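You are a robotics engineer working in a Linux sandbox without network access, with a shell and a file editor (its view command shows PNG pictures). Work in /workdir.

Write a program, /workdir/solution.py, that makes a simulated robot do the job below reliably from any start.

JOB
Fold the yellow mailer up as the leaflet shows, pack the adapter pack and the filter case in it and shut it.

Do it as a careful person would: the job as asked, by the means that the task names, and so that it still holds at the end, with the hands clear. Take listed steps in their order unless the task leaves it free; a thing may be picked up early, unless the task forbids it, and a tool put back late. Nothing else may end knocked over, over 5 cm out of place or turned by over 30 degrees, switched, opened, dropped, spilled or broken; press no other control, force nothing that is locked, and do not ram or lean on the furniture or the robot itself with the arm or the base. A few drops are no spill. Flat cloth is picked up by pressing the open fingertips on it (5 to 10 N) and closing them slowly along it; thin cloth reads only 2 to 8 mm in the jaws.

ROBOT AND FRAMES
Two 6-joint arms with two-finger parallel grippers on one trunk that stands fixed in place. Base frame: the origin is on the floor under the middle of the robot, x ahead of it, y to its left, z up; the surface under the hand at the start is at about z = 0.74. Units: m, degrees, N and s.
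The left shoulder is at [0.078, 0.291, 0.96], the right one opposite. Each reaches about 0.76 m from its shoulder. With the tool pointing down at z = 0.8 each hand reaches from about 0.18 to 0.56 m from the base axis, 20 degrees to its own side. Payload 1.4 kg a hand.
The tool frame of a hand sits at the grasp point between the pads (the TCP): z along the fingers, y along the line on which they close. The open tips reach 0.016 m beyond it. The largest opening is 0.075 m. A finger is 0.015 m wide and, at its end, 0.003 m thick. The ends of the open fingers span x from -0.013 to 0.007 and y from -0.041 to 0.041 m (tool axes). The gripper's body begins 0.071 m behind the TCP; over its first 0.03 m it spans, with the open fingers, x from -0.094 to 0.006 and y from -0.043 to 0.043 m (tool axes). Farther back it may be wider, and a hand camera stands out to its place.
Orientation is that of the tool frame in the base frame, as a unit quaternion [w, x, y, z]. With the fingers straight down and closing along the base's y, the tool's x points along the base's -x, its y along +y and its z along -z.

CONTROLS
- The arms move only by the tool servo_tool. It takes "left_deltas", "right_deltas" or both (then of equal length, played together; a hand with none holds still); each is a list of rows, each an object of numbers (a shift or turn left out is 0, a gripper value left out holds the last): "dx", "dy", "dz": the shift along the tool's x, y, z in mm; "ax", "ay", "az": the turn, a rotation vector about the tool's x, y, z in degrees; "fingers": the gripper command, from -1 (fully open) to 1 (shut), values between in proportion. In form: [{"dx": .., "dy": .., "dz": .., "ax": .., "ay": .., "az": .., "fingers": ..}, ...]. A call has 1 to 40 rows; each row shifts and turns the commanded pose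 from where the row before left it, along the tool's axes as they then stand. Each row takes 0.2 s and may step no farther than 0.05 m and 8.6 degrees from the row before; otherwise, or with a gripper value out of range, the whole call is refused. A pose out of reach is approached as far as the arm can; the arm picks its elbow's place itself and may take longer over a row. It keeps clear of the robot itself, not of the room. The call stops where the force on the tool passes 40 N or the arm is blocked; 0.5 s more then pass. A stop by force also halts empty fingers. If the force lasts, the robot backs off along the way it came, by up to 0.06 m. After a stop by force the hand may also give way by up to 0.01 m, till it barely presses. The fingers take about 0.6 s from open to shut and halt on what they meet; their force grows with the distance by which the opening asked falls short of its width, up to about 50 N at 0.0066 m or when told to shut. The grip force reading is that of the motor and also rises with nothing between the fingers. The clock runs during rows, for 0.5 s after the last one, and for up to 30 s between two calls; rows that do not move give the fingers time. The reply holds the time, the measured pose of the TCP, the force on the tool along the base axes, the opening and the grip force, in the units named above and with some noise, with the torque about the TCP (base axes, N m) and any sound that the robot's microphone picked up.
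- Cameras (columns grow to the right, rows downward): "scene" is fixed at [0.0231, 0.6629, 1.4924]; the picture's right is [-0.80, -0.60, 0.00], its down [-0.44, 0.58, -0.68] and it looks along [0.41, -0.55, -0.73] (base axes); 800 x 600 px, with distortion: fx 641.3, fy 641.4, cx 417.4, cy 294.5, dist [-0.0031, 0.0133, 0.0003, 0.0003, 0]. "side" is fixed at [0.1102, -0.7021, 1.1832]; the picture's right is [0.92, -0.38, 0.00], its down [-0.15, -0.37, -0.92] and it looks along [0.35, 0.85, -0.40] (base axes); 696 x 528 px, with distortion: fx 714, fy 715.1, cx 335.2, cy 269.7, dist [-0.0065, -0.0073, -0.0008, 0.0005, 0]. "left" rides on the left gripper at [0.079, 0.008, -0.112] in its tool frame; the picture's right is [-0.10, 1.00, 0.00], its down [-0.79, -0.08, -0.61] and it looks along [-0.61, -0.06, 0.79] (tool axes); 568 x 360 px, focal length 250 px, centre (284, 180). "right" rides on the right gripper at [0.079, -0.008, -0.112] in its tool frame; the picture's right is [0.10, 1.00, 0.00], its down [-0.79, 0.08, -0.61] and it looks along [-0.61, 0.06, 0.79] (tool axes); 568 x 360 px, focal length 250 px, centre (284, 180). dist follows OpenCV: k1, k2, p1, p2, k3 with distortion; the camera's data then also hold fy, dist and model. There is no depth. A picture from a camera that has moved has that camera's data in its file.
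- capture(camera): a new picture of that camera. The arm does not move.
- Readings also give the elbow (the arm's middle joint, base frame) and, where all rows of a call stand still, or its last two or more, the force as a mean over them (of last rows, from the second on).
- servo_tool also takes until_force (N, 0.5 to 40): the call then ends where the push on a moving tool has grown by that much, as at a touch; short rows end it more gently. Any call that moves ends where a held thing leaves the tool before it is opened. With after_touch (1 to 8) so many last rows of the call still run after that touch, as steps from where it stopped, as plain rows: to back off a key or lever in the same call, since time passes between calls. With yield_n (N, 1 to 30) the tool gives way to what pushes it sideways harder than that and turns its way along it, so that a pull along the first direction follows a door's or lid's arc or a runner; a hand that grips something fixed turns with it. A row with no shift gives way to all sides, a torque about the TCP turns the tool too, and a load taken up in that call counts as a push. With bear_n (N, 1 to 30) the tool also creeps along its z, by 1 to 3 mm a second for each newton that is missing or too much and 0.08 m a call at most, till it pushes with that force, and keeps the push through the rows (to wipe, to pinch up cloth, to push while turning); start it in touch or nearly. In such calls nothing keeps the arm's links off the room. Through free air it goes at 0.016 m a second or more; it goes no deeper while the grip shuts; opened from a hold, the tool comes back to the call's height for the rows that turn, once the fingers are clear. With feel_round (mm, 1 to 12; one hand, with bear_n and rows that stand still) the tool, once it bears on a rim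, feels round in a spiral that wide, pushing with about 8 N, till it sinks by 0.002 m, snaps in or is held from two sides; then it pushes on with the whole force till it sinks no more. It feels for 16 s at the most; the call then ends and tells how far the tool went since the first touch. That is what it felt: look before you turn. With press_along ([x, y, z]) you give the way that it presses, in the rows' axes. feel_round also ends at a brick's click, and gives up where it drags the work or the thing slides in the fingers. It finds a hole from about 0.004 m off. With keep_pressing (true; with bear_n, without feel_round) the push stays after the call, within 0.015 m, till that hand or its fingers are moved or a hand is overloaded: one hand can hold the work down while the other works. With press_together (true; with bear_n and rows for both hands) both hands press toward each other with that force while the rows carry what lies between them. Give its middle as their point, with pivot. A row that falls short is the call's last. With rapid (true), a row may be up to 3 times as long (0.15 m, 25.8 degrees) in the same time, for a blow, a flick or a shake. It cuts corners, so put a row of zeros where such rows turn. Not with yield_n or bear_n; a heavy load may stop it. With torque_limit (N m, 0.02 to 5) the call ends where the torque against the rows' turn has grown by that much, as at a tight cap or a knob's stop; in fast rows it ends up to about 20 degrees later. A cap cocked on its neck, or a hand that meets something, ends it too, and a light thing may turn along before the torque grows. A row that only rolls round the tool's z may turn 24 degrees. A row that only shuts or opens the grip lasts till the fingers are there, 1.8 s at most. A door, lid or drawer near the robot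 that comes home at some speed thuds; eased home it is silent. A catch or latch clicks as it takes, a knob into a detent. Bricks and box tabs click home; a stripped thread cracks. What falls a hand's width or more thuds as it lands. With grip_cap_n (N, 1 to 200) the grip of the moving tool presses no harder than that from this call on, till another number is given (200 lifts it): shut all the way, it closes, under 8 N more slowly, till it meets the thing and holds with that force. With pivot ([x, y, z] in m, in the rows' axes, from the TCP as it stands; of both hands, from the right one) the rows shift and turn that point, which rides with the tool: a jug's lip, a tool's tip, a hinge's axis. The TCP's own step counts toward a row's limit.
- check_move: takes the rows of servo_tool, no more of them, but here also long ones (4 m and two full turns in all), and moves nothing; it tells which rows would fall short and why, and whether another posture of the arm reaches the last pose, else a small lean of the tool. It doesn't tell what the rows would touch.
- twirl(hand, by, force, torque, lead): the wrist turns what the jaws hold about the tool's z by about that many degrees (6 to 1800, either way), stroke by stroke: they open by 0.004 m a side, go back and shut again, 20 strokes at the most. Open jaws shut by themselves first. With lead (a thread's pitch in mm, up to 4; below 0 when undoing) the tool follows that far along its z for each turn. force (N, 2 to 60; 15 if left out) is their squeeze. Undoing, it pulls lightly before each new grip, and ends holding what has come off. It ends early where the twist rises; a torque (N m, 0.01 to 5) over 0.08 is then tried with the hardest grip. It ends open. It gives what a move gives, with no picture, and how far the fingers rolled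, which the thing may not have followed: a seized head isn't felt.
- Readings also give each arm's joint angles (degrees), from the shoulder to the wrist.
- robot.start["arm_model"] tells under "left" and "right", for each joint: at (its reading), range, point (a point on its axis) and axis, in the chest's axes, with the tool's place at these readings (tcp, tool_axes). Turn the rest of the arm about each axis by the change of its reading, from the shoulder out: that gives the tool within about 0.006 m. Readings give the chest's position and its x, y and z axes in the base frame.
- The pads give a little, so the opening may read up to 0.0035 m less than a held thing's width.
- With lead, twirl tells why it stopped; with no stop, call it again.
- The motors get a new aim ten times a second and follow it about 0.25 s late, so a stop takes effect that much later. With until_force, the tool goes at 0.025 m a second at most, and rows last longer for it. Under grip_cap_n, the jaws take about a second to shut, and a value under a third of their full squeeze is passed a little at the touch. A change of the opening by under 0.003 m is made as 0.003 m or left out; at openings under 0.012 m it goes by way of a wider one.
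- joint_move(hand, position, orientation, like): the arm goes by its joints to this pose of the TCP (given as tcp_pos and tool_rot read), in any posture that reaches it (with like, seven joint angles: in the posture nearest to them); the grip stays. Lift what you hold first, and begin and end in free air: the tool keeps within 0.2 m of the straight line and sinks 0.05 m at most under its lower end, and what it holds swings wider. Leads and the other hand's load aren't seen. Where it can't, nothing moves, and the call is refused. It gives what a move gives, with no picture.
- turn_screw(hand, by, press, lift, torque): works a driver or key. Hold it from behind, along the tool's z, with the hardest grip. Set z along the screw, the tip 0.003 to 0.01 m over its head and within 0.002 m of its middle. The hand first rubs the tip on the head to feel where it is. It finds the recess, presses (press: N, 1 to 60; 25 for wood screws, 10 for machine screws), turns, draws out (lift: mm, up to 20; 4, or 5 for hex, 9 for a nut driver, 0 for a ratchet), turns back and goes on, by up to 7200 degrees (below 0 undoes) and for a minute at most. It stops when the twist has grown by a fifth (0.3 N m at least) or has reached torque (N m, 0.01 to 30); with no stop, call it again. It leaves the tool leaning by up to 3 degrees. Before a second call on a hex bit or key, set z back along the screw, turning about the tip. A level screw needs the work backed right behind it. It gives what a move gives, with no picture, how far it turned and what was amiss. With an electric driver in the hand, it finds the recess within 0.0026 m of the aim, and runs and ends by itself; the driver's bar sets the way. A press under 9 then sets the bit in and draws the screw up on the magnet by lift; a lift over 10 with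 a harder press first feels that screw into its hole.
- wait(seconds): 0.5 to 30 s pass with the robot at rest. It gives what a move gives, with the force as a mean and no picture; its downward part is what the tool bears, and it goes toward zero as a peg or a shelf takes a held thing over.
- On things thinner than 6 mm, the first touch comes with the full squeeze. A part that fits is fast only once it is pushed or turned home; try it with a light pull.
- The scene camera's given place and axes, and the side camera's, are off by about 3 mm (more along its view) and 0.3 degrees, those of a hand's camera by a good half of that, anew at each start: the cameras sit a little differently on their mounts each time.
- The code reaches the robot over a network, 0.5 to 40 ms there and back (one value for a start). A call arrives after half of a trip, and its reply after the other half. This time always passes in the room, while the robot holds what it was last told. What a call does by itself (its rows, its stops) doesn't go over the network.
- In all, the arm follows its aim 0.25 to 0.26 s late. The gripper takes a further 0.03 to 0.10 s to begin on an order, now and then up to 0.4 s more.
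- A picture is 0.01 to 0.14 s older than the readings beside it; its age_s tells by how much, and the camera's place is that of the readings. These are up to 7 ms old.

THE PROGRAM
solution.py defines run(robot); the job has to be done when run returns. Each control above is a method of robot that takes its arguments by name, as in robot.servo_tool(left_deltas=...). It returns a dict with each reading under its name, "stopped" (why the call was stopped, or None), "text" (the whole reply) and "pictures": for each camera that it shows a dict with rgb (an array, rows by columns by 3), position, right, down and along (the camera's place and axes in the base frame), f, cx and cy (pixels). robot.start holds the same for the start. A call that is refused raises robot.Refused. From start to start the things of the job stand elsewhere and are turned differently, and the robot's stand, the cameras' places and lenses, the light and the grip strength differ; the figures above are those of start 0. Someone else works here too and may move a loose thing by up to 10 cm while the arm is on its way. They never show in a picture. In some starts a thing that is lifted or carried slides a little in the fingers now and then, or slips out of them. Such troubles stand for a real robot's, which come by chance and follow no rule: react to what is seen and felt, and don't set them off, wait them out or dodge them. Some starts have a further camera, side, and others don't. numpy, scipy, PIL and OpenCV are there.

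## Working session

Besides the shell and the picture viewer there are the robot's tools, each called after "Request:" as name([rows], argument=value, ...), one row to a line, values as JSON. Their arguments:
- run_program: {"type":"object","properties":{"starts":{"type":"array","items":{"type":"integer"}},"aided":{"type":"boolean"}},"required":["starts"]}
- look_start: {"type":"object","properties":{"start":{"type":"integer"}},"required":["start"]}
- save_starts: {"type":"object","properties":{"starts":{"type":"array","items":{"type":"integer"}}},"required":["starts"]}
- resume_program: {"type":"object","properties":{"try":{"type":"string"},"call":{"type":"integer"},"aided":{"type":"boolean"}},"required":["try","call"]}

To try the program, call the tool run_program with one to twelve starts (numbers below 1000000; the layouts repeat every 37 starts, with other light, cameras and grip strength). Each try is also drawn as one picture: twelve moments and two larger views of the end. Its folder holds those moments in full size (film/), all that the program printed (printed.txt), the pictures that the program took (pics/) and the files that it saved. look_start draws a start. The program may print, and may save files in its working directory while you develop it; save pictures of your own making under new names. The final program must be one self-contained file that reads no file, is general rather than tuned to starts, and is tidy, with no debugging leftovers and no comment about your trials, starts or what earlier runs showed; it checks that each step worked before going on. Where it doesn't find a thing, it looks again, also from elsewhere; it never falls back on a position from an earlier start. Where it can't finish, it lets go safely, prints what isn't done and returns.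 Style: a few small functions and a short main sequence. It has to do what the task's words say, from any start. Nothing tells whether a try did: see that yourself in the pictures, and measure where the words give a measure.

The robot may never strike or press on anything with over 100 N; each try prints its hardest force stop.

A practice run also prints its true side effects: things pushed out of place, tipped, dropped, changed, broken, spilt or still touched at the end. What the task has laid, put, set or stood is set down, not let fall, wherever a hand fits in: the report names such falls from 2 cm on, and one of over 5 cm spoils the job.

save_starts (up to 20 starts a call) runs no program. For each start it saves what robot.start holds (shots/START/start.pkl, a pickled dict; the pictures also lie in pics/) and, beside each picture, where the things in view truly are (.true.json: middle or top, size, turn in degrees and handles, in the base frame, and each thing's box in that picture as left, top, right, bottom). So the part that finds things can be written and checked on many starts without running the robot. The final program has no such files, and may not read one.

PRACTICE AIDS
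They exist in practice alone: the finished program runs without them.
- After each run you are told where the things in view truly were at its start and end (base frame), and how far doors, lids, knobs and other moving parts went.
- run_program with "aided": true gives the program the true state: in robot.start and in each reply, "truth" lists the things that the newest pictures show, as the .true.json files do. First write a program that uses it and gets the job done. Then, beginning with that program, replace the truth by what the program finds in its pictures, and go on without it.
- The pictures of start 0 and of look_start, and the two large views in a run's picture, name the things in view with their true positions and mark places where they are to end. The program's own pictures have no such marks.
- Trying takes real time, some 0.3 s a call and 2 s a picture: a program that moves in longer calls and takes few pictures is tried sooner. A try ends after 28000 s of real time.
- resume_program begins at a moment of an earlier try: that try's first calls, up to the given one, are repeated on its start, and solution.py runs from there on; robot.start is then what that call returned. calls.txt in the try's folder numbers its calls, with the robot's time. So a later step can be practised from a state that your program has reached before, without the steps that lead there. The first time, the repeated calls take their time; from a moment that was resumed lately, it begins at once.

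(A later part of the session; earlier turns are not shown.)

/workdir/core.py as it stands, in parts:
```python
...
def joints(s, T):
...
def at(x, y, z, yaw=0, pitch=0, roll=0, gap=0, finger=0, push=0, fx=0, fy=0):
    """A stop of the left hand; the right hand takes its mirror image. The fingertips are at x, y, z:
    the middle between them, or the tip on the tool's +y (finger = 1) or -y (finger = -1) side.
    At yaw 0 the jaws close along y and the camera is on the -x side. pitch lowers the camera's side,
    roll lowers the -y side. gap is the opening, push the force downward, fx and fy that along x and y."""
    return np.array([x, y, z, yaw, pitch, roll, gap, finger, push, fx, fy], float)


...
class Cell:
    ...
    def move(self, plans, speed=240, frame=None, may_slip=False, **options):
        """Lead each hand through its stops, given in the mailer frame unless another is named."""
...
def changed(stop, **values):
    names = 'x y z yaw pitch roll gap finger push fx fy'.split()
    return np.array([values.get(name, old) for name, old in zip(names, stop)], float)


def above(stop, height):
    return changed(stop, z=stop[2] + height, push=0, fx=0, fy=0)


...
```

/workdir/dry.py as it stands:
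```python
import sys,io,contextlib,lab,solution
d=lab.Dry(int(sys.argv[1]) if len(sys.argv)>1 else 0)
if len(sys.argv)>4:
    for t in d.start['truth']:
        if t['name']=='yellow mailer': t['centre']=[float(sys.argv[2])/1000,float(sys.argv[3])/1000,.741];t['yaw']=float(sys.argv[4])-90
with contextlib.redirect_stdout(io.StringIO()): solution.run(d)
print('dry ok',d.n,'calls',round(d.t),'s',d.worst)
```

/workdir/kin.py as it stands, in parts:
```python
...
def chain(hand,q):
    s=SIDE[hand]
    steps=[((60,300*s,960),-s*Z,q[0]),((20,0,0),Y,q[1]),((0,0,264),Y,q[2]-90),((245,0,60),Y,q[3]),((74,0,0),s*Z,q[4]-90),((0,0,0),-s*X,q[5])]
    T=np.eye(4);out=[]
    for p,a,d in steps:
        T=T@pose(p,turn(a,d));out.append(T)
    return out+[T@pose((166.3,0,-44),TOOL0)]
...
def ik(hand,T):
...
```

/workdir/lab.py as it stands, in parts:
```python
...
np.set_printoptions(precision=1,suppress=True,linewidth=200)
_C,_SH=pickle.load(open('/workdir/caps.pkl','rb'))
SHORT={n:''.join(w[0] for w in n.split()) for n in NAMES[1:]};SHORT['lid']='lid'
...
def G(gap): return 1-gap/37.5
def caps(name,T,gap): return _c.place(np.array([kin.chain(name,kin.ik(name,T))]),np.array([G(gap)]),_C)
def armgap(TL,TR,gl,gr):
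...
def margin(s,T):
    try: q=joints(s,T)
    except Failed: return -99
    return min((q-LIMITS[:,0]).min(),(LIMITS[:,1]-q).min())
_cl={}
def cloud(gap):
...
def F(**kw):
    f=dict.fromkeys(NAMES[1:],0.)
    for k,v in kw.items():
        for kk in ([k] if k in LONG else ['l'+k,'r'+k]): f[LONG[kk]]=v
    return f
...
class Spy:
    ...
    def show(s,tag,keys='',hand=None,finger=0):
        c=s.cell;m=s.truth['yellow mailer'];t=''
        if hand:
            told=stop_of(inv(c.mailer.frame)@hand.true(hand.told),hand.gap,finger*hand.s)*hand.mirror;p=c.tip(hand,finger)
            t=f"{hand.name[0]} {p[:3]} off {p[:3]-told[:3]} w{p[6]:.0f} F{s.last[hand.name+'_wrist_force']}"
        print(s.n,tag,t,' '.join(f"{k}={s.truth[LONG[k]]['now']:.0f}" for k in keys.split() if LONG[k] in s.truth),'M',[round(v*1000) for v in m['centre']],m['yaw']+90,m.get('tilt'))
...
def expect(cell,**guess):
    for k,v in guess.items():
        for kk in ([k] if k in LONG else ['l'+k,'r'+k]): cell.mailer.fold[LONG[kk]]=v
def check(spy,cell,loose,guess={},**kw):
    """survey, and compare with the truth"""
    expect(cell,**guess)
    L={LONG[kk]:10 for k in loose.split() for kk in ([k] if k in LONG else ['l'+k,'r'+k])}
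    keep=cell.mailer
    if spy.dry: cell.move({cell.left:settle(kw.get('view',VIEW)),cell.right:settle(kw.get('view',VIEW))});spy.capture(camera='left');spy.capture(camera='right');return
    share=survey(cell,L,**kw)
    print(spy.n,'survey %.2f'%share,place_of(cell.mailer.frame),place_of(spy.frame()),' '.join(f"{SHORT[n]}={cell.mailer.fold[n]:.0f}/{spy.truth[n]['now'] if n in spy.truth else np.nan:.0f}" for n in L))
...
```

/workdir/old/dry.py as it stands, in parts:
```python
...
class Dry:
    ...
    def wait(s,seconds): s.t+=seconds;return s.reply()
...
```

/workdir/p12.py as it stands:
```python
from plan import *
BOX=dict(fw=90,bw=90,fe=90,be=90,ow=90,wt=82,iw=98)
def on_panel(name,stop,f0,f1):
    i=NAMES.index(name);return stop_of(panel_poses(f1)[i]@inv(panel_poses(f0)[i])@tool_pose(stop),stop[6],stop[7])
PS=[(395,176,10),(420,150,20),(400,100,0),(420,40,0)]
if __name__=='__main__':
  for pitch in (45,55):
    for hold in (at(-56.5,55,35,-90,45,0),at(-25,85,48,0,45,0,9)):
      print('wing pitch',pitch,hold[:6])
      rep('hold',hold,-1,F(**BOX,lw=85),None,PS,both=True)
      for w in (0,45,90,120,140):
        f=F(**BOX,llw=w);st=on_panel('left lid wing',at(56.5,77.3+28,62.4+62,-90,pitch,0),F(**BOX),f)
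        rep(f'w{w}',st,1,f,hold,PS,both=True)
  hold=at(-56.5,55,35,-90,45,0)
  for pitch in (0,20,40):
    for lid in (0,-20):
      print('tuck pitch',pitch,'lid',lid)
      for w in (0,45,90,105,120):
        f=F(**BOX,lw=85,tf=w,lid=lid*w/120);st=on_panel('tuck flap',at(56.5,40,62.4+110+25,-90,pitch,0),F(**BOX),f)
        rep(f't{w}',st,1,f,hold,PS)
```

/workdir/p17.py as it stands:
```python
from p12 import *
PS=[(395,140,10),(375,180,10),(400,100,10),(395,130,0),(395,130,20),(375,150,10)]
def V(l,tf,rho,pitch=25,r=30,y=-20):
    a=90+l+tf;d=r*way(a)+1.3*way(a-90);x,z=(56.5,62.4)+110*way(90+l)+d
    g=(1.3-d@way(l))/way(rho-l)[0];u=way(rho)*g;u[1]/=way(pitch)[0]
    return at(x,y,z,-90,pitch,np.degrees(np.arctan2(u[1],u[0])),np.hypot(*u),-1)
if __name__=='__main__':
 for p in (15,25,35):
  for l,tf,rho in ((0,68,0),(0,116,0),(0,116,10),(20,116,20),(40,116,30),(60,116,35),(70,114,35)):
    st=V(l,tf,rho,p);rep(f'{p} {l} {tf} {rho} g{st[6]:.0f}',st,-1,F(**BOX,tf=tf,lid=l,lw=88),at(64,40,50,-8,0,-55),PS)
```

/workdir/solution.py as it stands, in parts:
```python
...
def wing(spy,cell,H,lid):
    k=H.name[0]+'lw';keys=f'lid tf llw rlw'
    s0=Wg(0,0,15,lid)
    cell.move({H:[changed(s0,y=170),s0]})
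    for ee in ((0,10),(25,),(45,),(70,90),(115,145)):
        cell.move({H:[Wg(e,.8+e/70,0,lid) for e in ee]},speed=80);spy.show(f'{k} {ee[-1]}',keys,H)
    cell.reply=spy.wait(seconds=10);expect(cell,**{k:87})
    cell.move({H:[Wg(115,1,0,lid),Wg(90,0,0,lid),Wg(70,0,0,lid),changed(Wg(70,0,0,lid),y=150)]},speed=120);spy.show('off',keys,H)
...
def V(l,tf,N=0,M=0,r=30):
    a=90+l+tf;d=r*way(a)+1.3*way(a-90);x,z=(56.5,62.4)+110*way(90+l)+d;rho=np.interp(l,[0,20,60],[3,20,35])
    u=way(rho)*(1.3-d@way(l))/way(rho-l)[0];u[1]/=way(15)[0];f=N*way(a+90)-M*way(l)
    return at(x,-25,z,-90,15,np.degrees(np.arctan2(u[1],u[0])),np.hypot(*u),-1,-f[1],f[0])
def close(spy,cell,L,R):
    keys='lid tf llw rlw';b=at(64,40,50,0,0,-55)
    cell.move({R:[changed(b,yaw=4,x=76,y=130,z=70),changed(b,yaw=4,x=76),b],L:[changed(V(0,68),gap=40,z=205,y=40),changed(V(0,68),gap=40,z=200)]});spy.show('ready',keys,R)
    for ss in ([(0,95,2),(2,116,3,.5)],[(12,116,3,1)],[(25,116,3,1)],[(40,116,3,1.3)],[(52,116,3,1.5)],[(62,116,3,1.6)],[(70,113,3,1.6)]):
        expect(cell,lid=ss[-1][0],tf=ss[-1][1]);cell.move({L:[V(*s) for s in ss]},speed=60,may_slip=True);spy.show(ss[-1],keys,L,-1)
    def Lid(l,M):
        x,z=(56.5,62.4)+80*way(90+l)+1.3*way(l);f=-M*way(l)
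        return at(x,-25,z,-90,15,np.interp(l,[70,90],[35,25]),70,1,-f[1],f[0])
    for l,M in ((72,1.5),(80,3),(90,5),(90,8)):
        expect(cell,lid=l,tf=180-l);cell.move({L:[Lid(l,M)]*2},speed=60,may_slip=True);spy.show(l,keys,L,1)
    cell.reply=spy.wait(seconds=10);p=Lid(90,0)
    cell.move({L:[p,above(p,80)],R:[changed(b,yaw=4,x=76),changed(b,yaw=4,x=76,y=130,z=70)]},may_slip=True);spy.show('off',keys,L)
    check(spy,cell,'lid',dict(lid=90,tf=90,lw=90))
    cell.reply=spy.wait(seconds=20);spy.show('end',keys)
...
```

```bash
cd /workdir && python - <<'E'
s=open('lab.py').read()
s=s.replace("kin.chain(name,kin.ik(name,T))","kin.chain(name,joints(1 if name=='left' else -1,T))")
s=s.replace("    except Failed: return -99\n","    except Failed: return -99\n    if q[2]<14.6: return -99\n")
open('lab.py','w').write(s)
E
python - <<'E'
import os;os.chdir('/workdir')
from p17 import *
f=F(**BOX,tf=68,lw=84,lid=-4)
for y in (45,60,70):
  for o in ((0,0,-55),(-5,0,-55),(-10,0,-55),(-10,0,-63),(0,0,-63),(-10,5,-63)):
    rep(f'{y}{o}',at(64,y,46,*o),-1,f,None,[(395,130,10),(380,130,10),(380,130,5),(370,170,10)])
for o in ((-90,50,0),(-90,60,0),(-90,60,-10),(-100,60,0)):
    rep(f'{o}',at(64,60,46,*o),-1,f,None,[(395,130,10),(380,130,10),(380,130,5),(370,170,10)])
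E
```

```text
45(0, 0, -55) 34(J3) 37(J5) 39(J5) 39(J3)  | bw:2 lid:0 rbe:4 row:3 rwt:6 riw:6 rlw:2 
45(-5, 0, -55) 11(J3) 29(J3) 37(J5) 23(J3)  | bw:3 lid:3 rbe:7 row:6 rwt:10 riw:9 rlw:4 
45(-10, 0, -55) far far 33(J3) far  | bw:4 lid:5 rbe:10 row:10 rlw:8 
45(-10, 0, -63) far far 28(J5) far  | bw:4 lid:5 rbe:10 row:10 riw:12 rlw:8 
45(0, 0, -63) 30(J5) 30(J5) 33(J5) 32(J5)  | bw:2 lid:1 rbe:4 row:2 rwt:6 riw:6 rlw:2 
45(-10, 5, -63) far 26(J3) 29(J5) 22(J3)  | bw:3 lid:4 rbe:10 row:9 rwt:11 riw:10 rlw:6 
60(0, 0, -55) 36(J3) 37(J5) 39(J5) 39(J5)  | bw:2 lid:2 rbe:4 row:3 rwt:6 riw:6 rlw:3 
60(-5, 0, -55) 15(J3) 31(J3) 37(J5) 27(J3)  | bw:3 lid:3 rbe:6 row:5 rwt:8 riw:8 rlw:5 
60(-10, 0, -55) far far 35(J5) far  | bw:4 lid:5 rbe:8 row:7 rwt:10 riw:10 rlw:6 
60(-10, 0, -63) far 7(J3) 27(J5) far  | bw:4 lid:6 rbe:8 row:7 rwt:10 riw:9 rlw:7 
60(0, 0, -63) 29(J5) 29(J5) 32(J5) 32(J5)  | bw:2 lid:2 rbe:4 row:2 rwt:6 riw:6 rlw:4 
60(-10, 5, -63) far 26(J5) 28(J5) 25(J3)  | bw:3 lid:4 rbe:6 row:6 rwt:8 riw:8 rlw:6 
70(0, 0, -55) 36(J5) 36(J5) 38(J5) 38(J5)  | bw:2 lid:6 rbe:4 row:2 rwt:6 riw:6 rlw:7 
70(-5, 0, -55) 17(J3) 32(J3) 36(J5) 29(J3)  | bw:3 lid:6 rbe:5 row:4 rwt:7 riw:7 rlw:8 
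70(-10, 0, -55) far far 35(J5) far  | bw:4 lid:7 rbe:6 row:5 rwt:9 riw:8 rlw:8 
70(-10, 0, -63) far 8(J3) 27(J5) 7(J3)  | bw:4 lid:9 rbe:6 row:5 rwt:9 riw:8 rlw:10 
70(0, 0, -63) 28(J5) 29(J5) 31(J5) 31(J5)  | bw:2 lid:8 rbe:4 row:2 rwt:6 riw:6 rlw:9 
70(-10, 5, -63) far 26(J5) 28(J5) 27(J3)  | bw:3 lid:9 rbe:5 row:4 rwt:8 riw:8 rlw:10 
(-90, 50, 0) 43(J5) 43(J5) 46(J5) 45(J5)  | bw:0 lid:-30 tf:-4 rbe:1 row:1 rwt:2 riw:3 rlw:-27 
(-90, 60, 0) 34(J5) 34(J5) 37(J5) 37(J5)  | bw:0 lid:-25 tf:4 rbe:0 row:-5 rwt:2 riw:3 rlw:-8 
(-90, 60, -10) 28(J5) 29(J5) 30(J5) 30(J5)  | bw:4 lid:-13 tf:8 rbe:6 row:4 rwt:8 riw:8 rlw:-4 
(-100, 60, 0) 29(J5) 30(J5) 31(J5) 31(J5)  | bw:3 lid:-23 tf:5 rbe:5 row:4 rwt:7 riw:7 rlw:-4 
```

```bash
cd /workdir && python - <<'E'
s=open('solution.py').read()
i=s.index("    keys='lid tf llw rlw';b=at(64");j=s.index("    def Lid(")
s=s[:i]+'''    keys='lid tf llw rlw';b=at(65,60,46,-4,0,-55);v=changed(V(0,68),gap=48)
    cell.move({R:[changed(b,yaw=4,x=76,y=140,z=70),changed(b,yaw=2,x=74,y=110)],L:[changed(v,z=205,y=40),changed(v,z=200)]});spy.show('near',keys,R)
    cell.move({R:[changed(b,yaw=0,x=72),b,b]},speed=60);spy.show('ready',keys,R)
    expect(cell,lid=0,tf=110);cell.move({L:[changed(V(0,a,3),gap=48) for a in (90,110)]},speed=60);spy.show('open',keys,L,-1)
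    for ss in ([(0,116,3,.5)]*2,[(12,116,3,1)],[(25,116,3,1)],[(40,116,3,1.3)],[(52,116,3,1.5)],[(62,116,3,1.6)],[(70,113,3,1.6)]):
        expect(cell,lid=ss[-1][0],tf=ss[-1][1]);cell.move({L:[V(*s) for s in ss]},speed=60,may_slip=True);spy.show(ss[-1],keys,L,-1)
'''+s[j:]
s=s.replace("at(x,-25,z,-90,15","at(x,-45,z,-90,15")
open('solution.py','w').write(s)
E
CARD="close" python dry.py 0 2>&1 | grep -v " go "
```

```text
!! 1 cal 6 grip,arm,shelf,limL,limR [  inf 139.8 172.    2.7  15.1] rows [0 0 0 0 0] [19. 16. 92. 72. 90. 19.]
  card 182 close 213 r:bw=4@5 r:lid=4@5 / 6
  card 184 close 216 l:lid=2@0 l:tf=2@0 / 1
  card 185 close 216 l:lid=1@2 l:tf=1@2 / 2
  card 186 close 216 l:lid=0@2 l:tf=2@2 / 2
  card 187 close 216 l:lid=3@2 / 2
  card 190 close 216 l:tf=4@0 / 1
  card 194 close 221 l:lid=1@0 / 1
dry ok 200 calls 439 s [11.  16.1  6.2  2.7 10.8]
```

Request:
resume_program(try="runs/063_start0", call=188, aided=true)

```text
start 0: the program ran to its end; ended at 434 s after 13 calls; force stops 1, the hardest at 41 N; side effects: mailer lid is still touched; mailer flap is still touched; picture: runs/067_start0/film.png
truly, at the start (base frame, m): yellow mailer middle [0.395, 0.176, 0.741], turned -80.0 degrees; adapter pack middle [0.385, -0.105, 0.753], turned -3.0 degrees; yellow mailer inside top [0.399, 0.177, 0.743], turned -80.0 degrees; filter case middle [0.379, -0.195, 0.752], turned -3.0 degrees; goods tray middle [0.382, -0.15, 0.746], turned -3.0 degrees; yellow mailer right inner wall middle [0.427, -0.007, 0.741], turned to 0.0 degrees (shut 90.0, open 0.0); yellow mailer right front ear middle [0.33, 0.053, 0.741], turned to -0.0 degrees (shut 90.0, open 0.0); yellow mailer right wall top middle [0.422, 0.026, 0.741], turned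 to 0.0 degrees (shut 90.0, open 0.0); yellow mailer right outer wall middle [0.416, 0.059, 0.741], turned to -0.0 degrees (shut 90.0, open 0.0); yellow mailer front wall middle [0.309, 0.161, 0.741], turned to 0.0 degrees (shut 90.0, open 0.0); yellow mailer left front ear middle [0.291, 0.269, 0.741], turned to -0.0 degrees (shut 90.0, open 0.0); yellow mailer left outer wall middle [0.374, 0.293, 0.741], turned to -0.0 degrees (shut 90.0, open 0.0); yellow mailer right back ear middle [0.498, 0.083, 0.741], turned to 0.0 degrees (shut 90.0, open 0.0); yellow mailer back wall middle [0.481, 0.191, 0.741], turned to -0.0 degrees (shut 90.0, open 0.0); yellow mailer left wall top middle [0.368, 0.327, 0.741], turned to 0.0 degrees (shut 90.0, open 0.0); yellow mailer left inner wall middle [0.362, 0.359, 0.741], turned to 0.0 degrees (shut 90.0, open 0.0)
truly, at the end (base frame, m): yellow mailer middle [0.401, 0.139, 0.741], turned -80.0 degrees; adapter pack middle [0.384, 0.171, 0.752], turned -74.0 degrees; yellow mailer inside top [0.405, 0.14, 0.743], turned -80.0 degrees; filter case middle [0.397, 0.104, 0.751], turned -86.0 degrees; yellow mailer right lid wing middle [0.412, 0.062, 0.82], turned to 88.0 degrees (shut 90.0, open 0.0); yellow mailer tuck flap middle [0.351, 0.13, 0.854], turned to 77.9 degrees (shut 90.0, open 0.0); yellow mailer lid middle [0.413, 0.141, 0.837], turned to 49.9 degrees (shut 90.0, open 0.0); yellow mailer right wall top middle [0.416, 0.055, 0.802], turned to 93.8 degrees (shut 90.0, open 0.0); yellow mailer right inner wall middle [0.415, 0.059, 0.772], turned to 85.5 degrees (shut 90.0, open 0.0); yellow mailer right outer wall middle [0.416, 0.052, 0.772], turned to 89.6 degrees (shut 90.0, open 0.0); yellow mailer back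 wall middle [0.456, 0.149, 0.772], turned to 91.3 degrees (shut 90.0, open 0.0); yellow mailer front wall middle [0.346, 0.129, 0.772], turned to 91.1 degrees (shut 90.0, open 0.0); yellow mailer left lid wing middle [0.385, 0.215, 0.82], turned to 88.0 degrees (shut 90.0, open 0.0); yellow mailer left wall top middle [0.386, 0.223, 0.802], turned to 93.2 degrees (shut 90.0, open 0.0); yellow mailer left inner wall middle [0.387, 0.219, 0.772], turned to 86.1 degrees (shut 90.0, open 0.0); yellow mailer left outer wall middle [0.385, 0.226, 0.772], turned to 89.6 degrees (shut 90.0, open 0.0)
truly, parts that move: yellow mailer right inner wall turns from 90 (shut) to 0 (open) degrees: 0 at the start, 0 to 96.8 on the way, 85.5 at the end; yellow mailer right front ear turns from 90 (shut) to 0 (open) degrees: -0 at the start, -0 to -0 on the way, -0 at the end; yellow mailer right wall top turns from 90 (shut) to 0 (open) degrees: 0 at the start, 0 to 94.9 on the way, 93.8 at the end; yellow mailer right outer wall turns from 90 (shut) to 0 (open) degrees: -0 at the start, -0 to 89.6 on the way, 89.6 at the end; yellow mailer front wall turns from 90 (shut) to 0 (open) degrees: 0 at the start, 0 to 91.3 on the way, 91.1 at the end; yellow mailer left front ear turns from 90 (shut) to 0 (open) degrees: -0 at the start, -0 to -0 on the way, -0 at the end; yellow mailer left outer wall turns from 90 (shut) to 0 (open) degrees: -0 at the start, -0 to 89.6 on the way, 89.6 at the end; yellow mailer right back ear turns from 90 (shut) to 0 (open) degrees: 0 at the start, 0 to 0 on the way, 0 at the end
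resumed at wing2 188
189 near r [ 73.8 111.2  45.3] off [-0.2  1.2 -0.7] w0 F[-10.3, -2.2, 2.4] lid=-1 tf=67 llw=84 rlw=83 M [399, 139, 741] 9.0 0
190 ready r [64.9 61.5 44.9] off [-0.1  1.5 -1.1] w0 F[-7.1, -2.8, 0.6] lid=-1 tf=67 llw=84 rlw=83 M [399, 139, 741] 9.0 0
191 open l [ 26.7 -43.6 162.6] off [-3.7  1.   1.1] w48 F[2.8, -0.9, 3.9] lid=0 tf=113 llw=84 rlw=83 M [399, 139, 741] 9.0 0
192 (0, 116, 3, 0.5) l [ 28.4 -44.5 159.8] off [-2.1 -0.1  1.2] w29 F[-0.9, 0.1, 3.5] lid=3 tf=120 llw=84 rlw=83 M [399, 139, 741] 9.0 0
193 (12, 116, 3, 1) l [ 11.7 -44.8 152.1] off [ 2.4 -0.8  1.3] w29 F[4.0, -2.7, 3.9] lid=11 tf=122 llw=84 rlw=83 M [399, 139, 741] 9.0 0
194 (25, 116, 3, 1) l [ -4.6 -44.7 141.3] off [ 4.4 -0.6  2.7] w29 F[4.0, -2.7, 5.1] lid=21 tf=123 llw=84 rlw=83 M [399, 139, 741] 9.0 0
195 (40, 116, 3, 1.3) l [-10.9 -46.2 129.4] off [15.3 -1.9  9.8] w30 F[1.5, 0.3, 8.7] lid=27 tf=130 llw=84 rlw=83 M [399, 139, 741] 9.0 0
196 (52, 116, 3, 1.5) l [ -8.5 -47.3 123.9] off [27.4 -2.7 22.4] w30 F[0.9, 2.9, 14.2] lid=28 tf=139 llw=84 rlw=84 M [399, 139, 741] 9.0 0
197 (62, 116, 3, 1.6) l [-30.6 -48.   93.9] off [10.  -3.   8.8] w32 F[-0.1, 0.9, 6.0] lid=51 tf=130 llw=88 rlw=88 M [399, 139, 741] 10.0 0
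198 (70, 113, 3, 1.6) l [-38.7 -46.3  75.8] off [ 4.9 -1.   4.2] w36 F[-2.6, 0.2, 5.5] lid=64 tf=122 llw=88 rlw=88 M [400, 139, 741] 10.0 0
199 72 l [ -3.7 -41.2 107.7] off [18.2  2.3 22.5] w69 F[2.3, 2.5, 15.7] lid=52 tf=78 llw=88 rlw=88 M [400, 139, 744] 10.0 2
200 80 l [  0.1 -40.8 104.5] off [27.4  1.  32.5] w68 F[-1.6, 2.3, 24.1] lid=52 tf=78 llw=88 rlw=88 M [400, 139, 741] 10.0 0
  !STOP 201 stopped in row 3 (left hand): the force on the tool passed its limit at 41 N (the readings are from after the 
FAILED close the arm stopped: stopped in row 3 (left hand): the force on the tool passed its  [169, 221, 414]
```

```bash
cd /workdir && python - <<'E'
s=open('solution.py').read()
s=s.replace("for ee in ((0,10),(25,),(45,),(70,90),(115,145)):","for ee in ((0,20,45),(70,90,115,140,154)):")
i=s.index("    for ss in ([(0,116");j=s.index("    check(spy,cell,'lid',dict")
s=s[:i]+'''    for ss in ([(0,113,3,.5)]*2,[(15,113,3,1),(30,113,3,1.2)],[(45,113,3,1.5)],[(60,114,3,2)],[(71,113,3,2.5)]):
        expect(cell,lid=ss[-1][0],tf=ss[-1][1]);cell.move({L:[V(*s) for s in ss]},speed=60,may_slip=True);spy.show(ss[-1],keys,L,-1)
    def Lid(l,near,M):
        far=(56.5,62.4)+80*way(90+l)+1.3*way(l);u=far-near;u[1]/=way(15)[0];f=-M*way(l)
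        return at(far[0],-45,far[1],-90,15,np.degrees(np.arctan2(u[1],u[0])),np.hypot(*u),1,-f[1],f[0])
    for l,near,M in ((77,(-53,71),3),(83,(-65,71),4),(90,(-78,66),5),(90,(-78,66),9)):
        expect(cell,lid=l,tf=180-l);cell.move({L:[Lid(l,near,M)]*2},speed=60,may_slip=True);spy.show(l,keys,L,1)
    cell.reply=spy.wait(seconds=10);p=Lid(90,(-78,66),0)
    cell.move({L:[p,above(p,80)],R:[changed(b,yaw=2,x=74),changed(b,yaw=4,x=76,y=140,z=70)]},may_slip=True);spy.show('off',keys,L)
'''+s[j:]
open('solution.py','w').write(s)
E
CARD="close wing" python dry.py 0 2>&1 | grep -v " go "
```

```text
!! 1 cal 6 grip,arm,shelf,limL,limR [  inf 139.8 172.    2.7  15.1] rows [0 0 0 0 0] [19. 16. 92. 72. 90. 19.]
  card 153 wing 176 l:llw=-3@1 / 4
  card 154 wing 176 l:tf=3@7 l:llw=-5@7 / 7
  card 156 wing 178 l:llw=-18@0 / 7
  card 166 wing 176 r:rlw=-3@1 / 4
  card 167 wing 176 r:rlw=-4@7 / 7
  card 169 wing 178 r:rlw=-18@0 / 7
  card 176 close 213 r:bw=4@5 r:lid=4@5 / 6
  card 178 close 216 l:lid=3@0 l:tf=3@0 / 1
  card 179 close 216 l:lid=0@5 l:tf=2@5 / 5
  card 180 close 216 l:lid=3@2 / 2
  card 181 close 216 l:tf=4@0 / 2
dry ok 192 calls 435 s [11.  16.1  6.2  2.7 10.8]
```

Request:
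resume_program(try="runs/063_start0", call=159, aided=true)

```text
start 0: the program ran to its end; ended at 465 s after 41 calls; force stops 0; side effects: none; picture: runs/068_start0/film.png
truly, at the start (base frame, m): yellow mailer middle [0.395, 0.176, 0.741], turned -80.0 degrees; adapter pack middle [0.385, -0.105, 0.753], turned -3.0 degrees; yellow mailer inside top [0.399, 0.177, 0.743], turned -80.0 degrees; filter case middle [0.379, -0.195, 0.752], turned -3.0 degrees; goods tray middle [0.382, -0.15, 0.746], turned -3.0 degrees; yellow mailer right inner wall middle [0.427, -0.007, 0.741], turned to 0.0 degrees (shut 90.0, open 0.0); yellow mailer right front ear middle [0.33, 0.053, 0.741], turned to -0.0 degrees (shut 90.0, open 0.0); yellow mailer right wall top middle [0.422, 0.026, 0.741], turned to 0.0 degrees (shut 90.0, open 0.0); yellow mailer right outer wall middle [0.416, 0.059, 0.741], turned to -0.0 degrees (shut 90.0, open 0.0); yellow mailer front wall middle [0.309, 0.161, 0.741], turned to 0.0 degrees (shut 90.0, open 0.0); yellow mailer left front ear middle [0.291, 0.269, 0.741], turned to -0.0 degrees (shut 90.0, open 0.0); yellow mailer left outer wall middle [0.374, 0.293, 0.741], turned to -0.0 degrees (shut 90.0, open 0.0); yellow mailer right back ear middle [0.498, 0.083, 0.741], turned to 0.0 degrees (shut 90.0, open 0.0); yellow mailer back wall middle [0.481, 0.191, 0.741], turned to -0.0 degrees (shut 90.0, open 0.0); yellow mailer left wall top middle [0.368, 0.327, 0.741], turned to 0.0 degrees (shut 90.0, open 0.0); yellow mailer left inner wall middle [0.362, 0.359, 0.741], turned to 0.0 degrees (shut 90.0, open 0.0)
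truly, at the end (base frame, m): yellow mailer middle [0.402, 0.137, 0.741], turned -81.0 degrees; adapter pack middle [0.386, 0.169, 0.752], turned -75.0 degrees; yellow mailer right wall top middle [0.415, 0.053, 0.803], turned to 82.5 degrees (shut 90.0, open 0.0); yellow mailer left wall top middle [0.389, 0.221, 0.803], turned to 82.8 degrees (shut 90.0, open 0.0); yellow mailer right lid wing middle [0.414, 0.061, 0.778], turned to 90.5 degrees (shut 90.0, open 0.0); yellow mailer right outer wall middle [0.416, 0.049, 0.772], turned to 89.6 degrees (shut 90.0, open 0.0); yellow mailer right inner wall middle [0.415, 0.056, 0.773], turned to 96.7 degrees (shut 90.0, open 0.0); yellow mailer left lid wing middle [0.391, 0.213, 0.778], turned to 90.0 degrees (shut 90.0, open 0.0); yellow mailer left outer wall middle [0.389, 0.224, 0.772], turned to 89.6 degrees (shut 90.0, open 0.0); yellow mailer left inner wall middle [0.39, 0.217, 0.773], turned to 96.5 degrees (shut 90.0, open 0.0); yellow mailer lid middle [0.402, 0.137, 0.8], turned to 91.2 degrees (shut 90.0, open 0.0); yellow mailer front wall middle [0.346, 0.128, 0.772], turned to 89.2 degrees (shut 90.0, open 0.0); yellow mailer tuck flap middle [0.349, 0.129, 0.771], turned to 88.4 degrees (shut 90.0, open 0.0); goods tray middle [0.382, -0.15, 0.746], turned -3.0 degrees; yellow mailer back wall middle [0.457, 0.145, 0.772], turned to 91.2 degrees (shut 90.0, open 0.0); teal t-shirt middle [0.619, -0.332, 0.79], its own corners (two of the hem, then the upper outer ends) [[0.576, -0.43, 0.746], [0.594, -0.398, 0.745], [0.659, -0.429, 0.775], [0.644, -0.428, 0.748]], the middle of its top edge [0.64, -0.273, 0.823], 12% lying open
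truly, parts that move: yellow mailer right inner wall turns from 90 (shut) to 0 (open) degrees: 0 at the start, 0 to 96.8 on the way, 96.7 at the end; yellow mailer right front ear turns from 90 (shut) to 0 (open) degrees: -0 at the start, -0 to -0 on the way, -0 at the end; yellow mailer right wall top turns from 90 (shut) to 0 (open) degrees: 0 at the start, 0 to 82.5 on the way, 82.5 at the end; yellow mailer right outer wall turns from 90 (shut) to 0 (open) degrees: -0 at the start, -0 to 89.6 on the way, 89.6 at the end; yellow mailer front wall turns from 90 (shut) to 0 (open) degrees: 0 at the start, 0 to 90.7 on the way, 89.2 at the end; yellow mailer left front ear turns from 90 (shut) to 0 (open) degrees: -0 at the start, -0 to -0 on the way, -0 at the end; yellow mailer left outer wall turns from 90 (shut) to 0 (open) degrees: -0 at the start, -0 to 89.6 on the way, 89.6 at the end; yellow mailer right back ear turns from 90 (shut) to 0 (open) degrees: 0 at the start, 0 to 0 on the way, 0 at the end
id=-0 tf=71 llw=90 rlw=0 M [399, 139, 741] 10.0 0
172 pushed l [ 51.7  10.9 181.1] off [10.5 -6.5 24.9] w2 F[0.3, -1.6, 3.2] lid=-2 tf=73 llw=90 rlw=0 M [397, 139, 746] 10.0 5
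174 rlw 45 r [ 47.6 111.1 128.2] off [ 6.4  3.4 -3.9] w0 F[8.9, 0.0, -1.1] lid=-6 tf=75 llw=90 rlw=38 M [397, 139, 743] 9.0 2
175 rlw 154 r [ 46.7  44.8 131.2] off [-5.5  1.4 -2.9] w0 F[-6.5, -3.5, 0.1] lid=-3 tf=74 llw=90 rlw=152 M [397, 140, 746] 10.0 4
177 off r [ 31.9 151.  130.6] off [-0.7  1.  -2.6] w0 F[-2.5, 0.3, 0.3] lid=-3 tf=74 llw=90 rlw=91 M [398, 140, 745] 10.0 4
182 survey 0.46 [397.7 134.6   9.5] [397. 140.  10.] lid=-2/-1 llw=88/90 rlw=90/91 tf=76/67
MARK wing2 call 182 t=412.8
183 near r [ 73.7 110.2  45.5] off [-0.3  0.2 -0.5] w0 F[-1.4, -0.9, -0.7] lid=-1 tf=67 llw=90 rlw=91 M [400, 137, 741] 8.0 0
184 ready r [65.6 60.7 45.3] off [ 0.6  0.7 -0.7] w0 F[-8.9, -2.6, 2.3] lid=-1 tf=67 llw=90 rlw=91 M [400, 137, 741] 8.0 0
185 open l [ 26.6 -44.7 162.9] off [-3.8 -0.1  1.5] w48 F[-6.1, 2.8, 1.9] lid=0 tf=111 llw=90 rlw=91 M [400, 137, 742] 8.0 0
186 (0, 113, 3, 0.5) l [ 27.8 -44.8 160.4] off [-1.6 -0.5  0.5] w29 F[3.0, -2.0, 3.4] lid=4 tf=118 llw=90 rlw=91 M [400, 137, 741] 8.0 0
187 (30, 113, 3, 1.2) l [-11.2 -44.1 136.8] off [ 6.  -0.3  3.5] w29 F[2.2, -1.8, 4.3] lid=26 tf=119 llw=90 rlw=91 M [400, 137, 741] 8.0 0
188 (45, 113, 3, 1.5) l [-28.3 -43.7 115.3] off [4.5 0.4 3. ] w30 F[1.7, -3.4, 2.6] lid=43 tf=118 llw=90 rlw=91 M [401, 137, 741] 8.0 0
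189 (60, 114, 3, 2) l [-39.4 -43.5  90.1] off [2.7 0.8 2.4] w31 F[-1.3, -0.4, 3.5] lid=60 tf=114 llw=90 rlw=91 M [402, 138, 741] 9.0 0
190 (71, 113, 3, 2.5) l [-45.  -43.8  69.6] off [0.3 0.6 1.2] w36 F[-3.4, -0.9, 3.6] lid=72 tf=106 llw=90 rlw=91 M [403, 138, 741] 9.0 0
191 77 l [-22.4 -41.3  79.9] off [4.6 0.3 2.7] w33 F[-1.5, 3.1, 2.1] lid=79 tf=99 llw=90 rlw=90 M [403, 137, 741] 9.0 0
192 83 l [-22.  -42.2  71.8] off [ 6.2 -0.7  2.1] w43 F[-1.6, 1.0, 1.6] lid=85 tf=94 llw=90 rlw=90 M [402, 137, 741] 9.0 0
193 90 l [-20.7 -42.5  63. ] off [ 6.8 -0.8  2.9] w55 F[-0.4, 1.1, 4.6] lid=91 tf=88 llw=90 rlw=90 M [402, 137, 741] 9.0 0
194 90 l [-21.  -42.1  61.9] off [ 9.7 -3.   4.6] w55 F[-4.1, 3.3, 10.0] lid=91 tf=88 llw=90 rlw=90 M [402, 137, 741] 9.0 0
196 off l [-49.8 -43.2 141.9] off [ 1.   1.5 -2.9] w55 F[-2.7, 1.3, -1.6] lid=91 tf=88 llw=90 rlw=90 M [402, 137, 741] 9.0 0
199 survey 0.52 [402.3 131.3   8.2] [402. 137.   9.] lid=93/91
200 end  lid=91 tf=88 llw=90 rlw=90 M [402, 137, 741] 9.0 0
MARK close call 200 t=465.3
```

View /workdir/runs/068_start0/film.png

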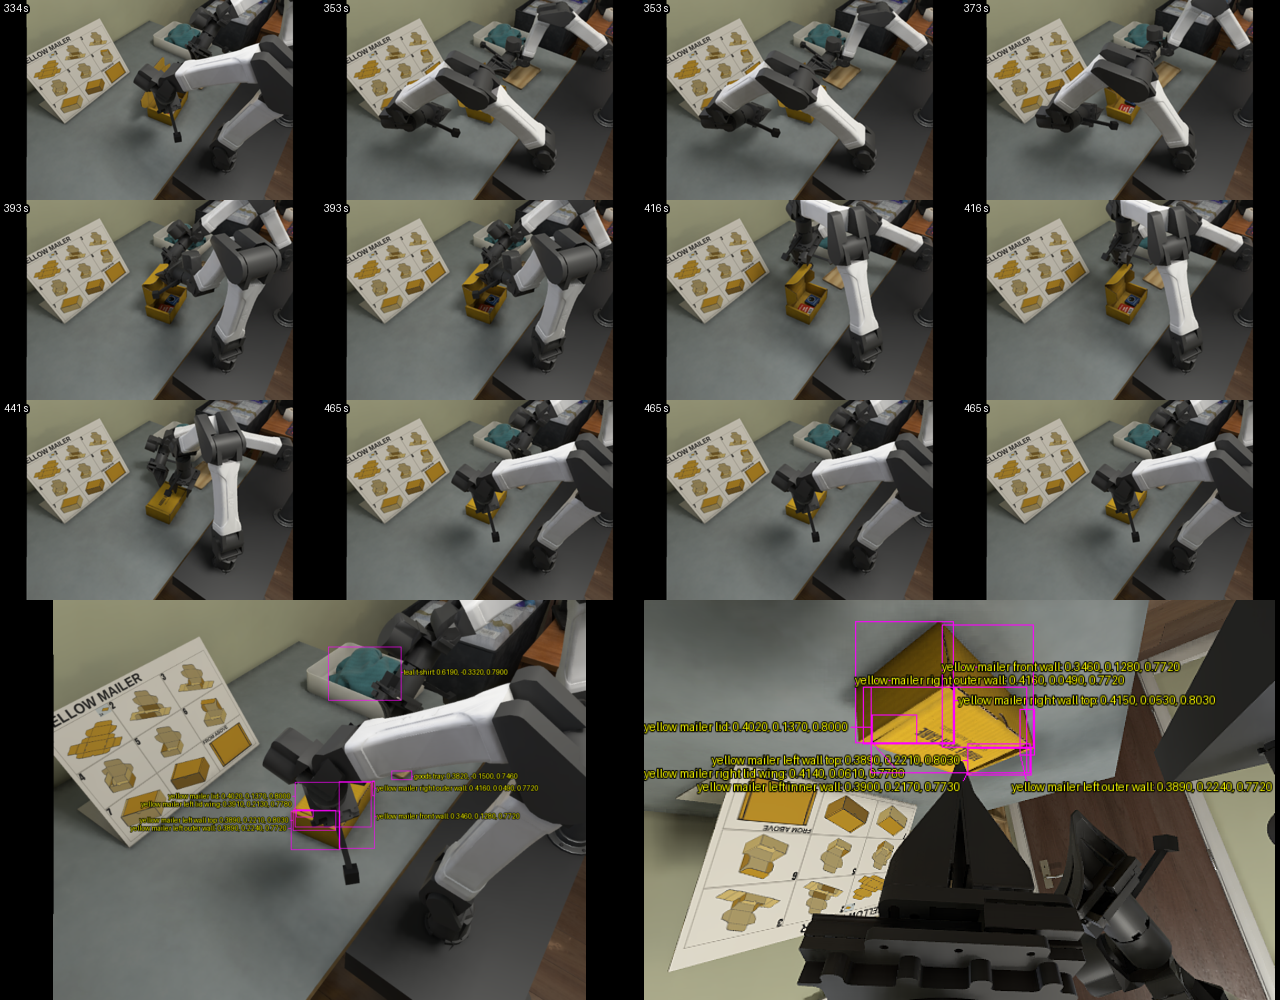

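```bash
cd /workdir && cp solution.py old/s068.py && cp core.py old/core068.py
```

```text
(no output)
```

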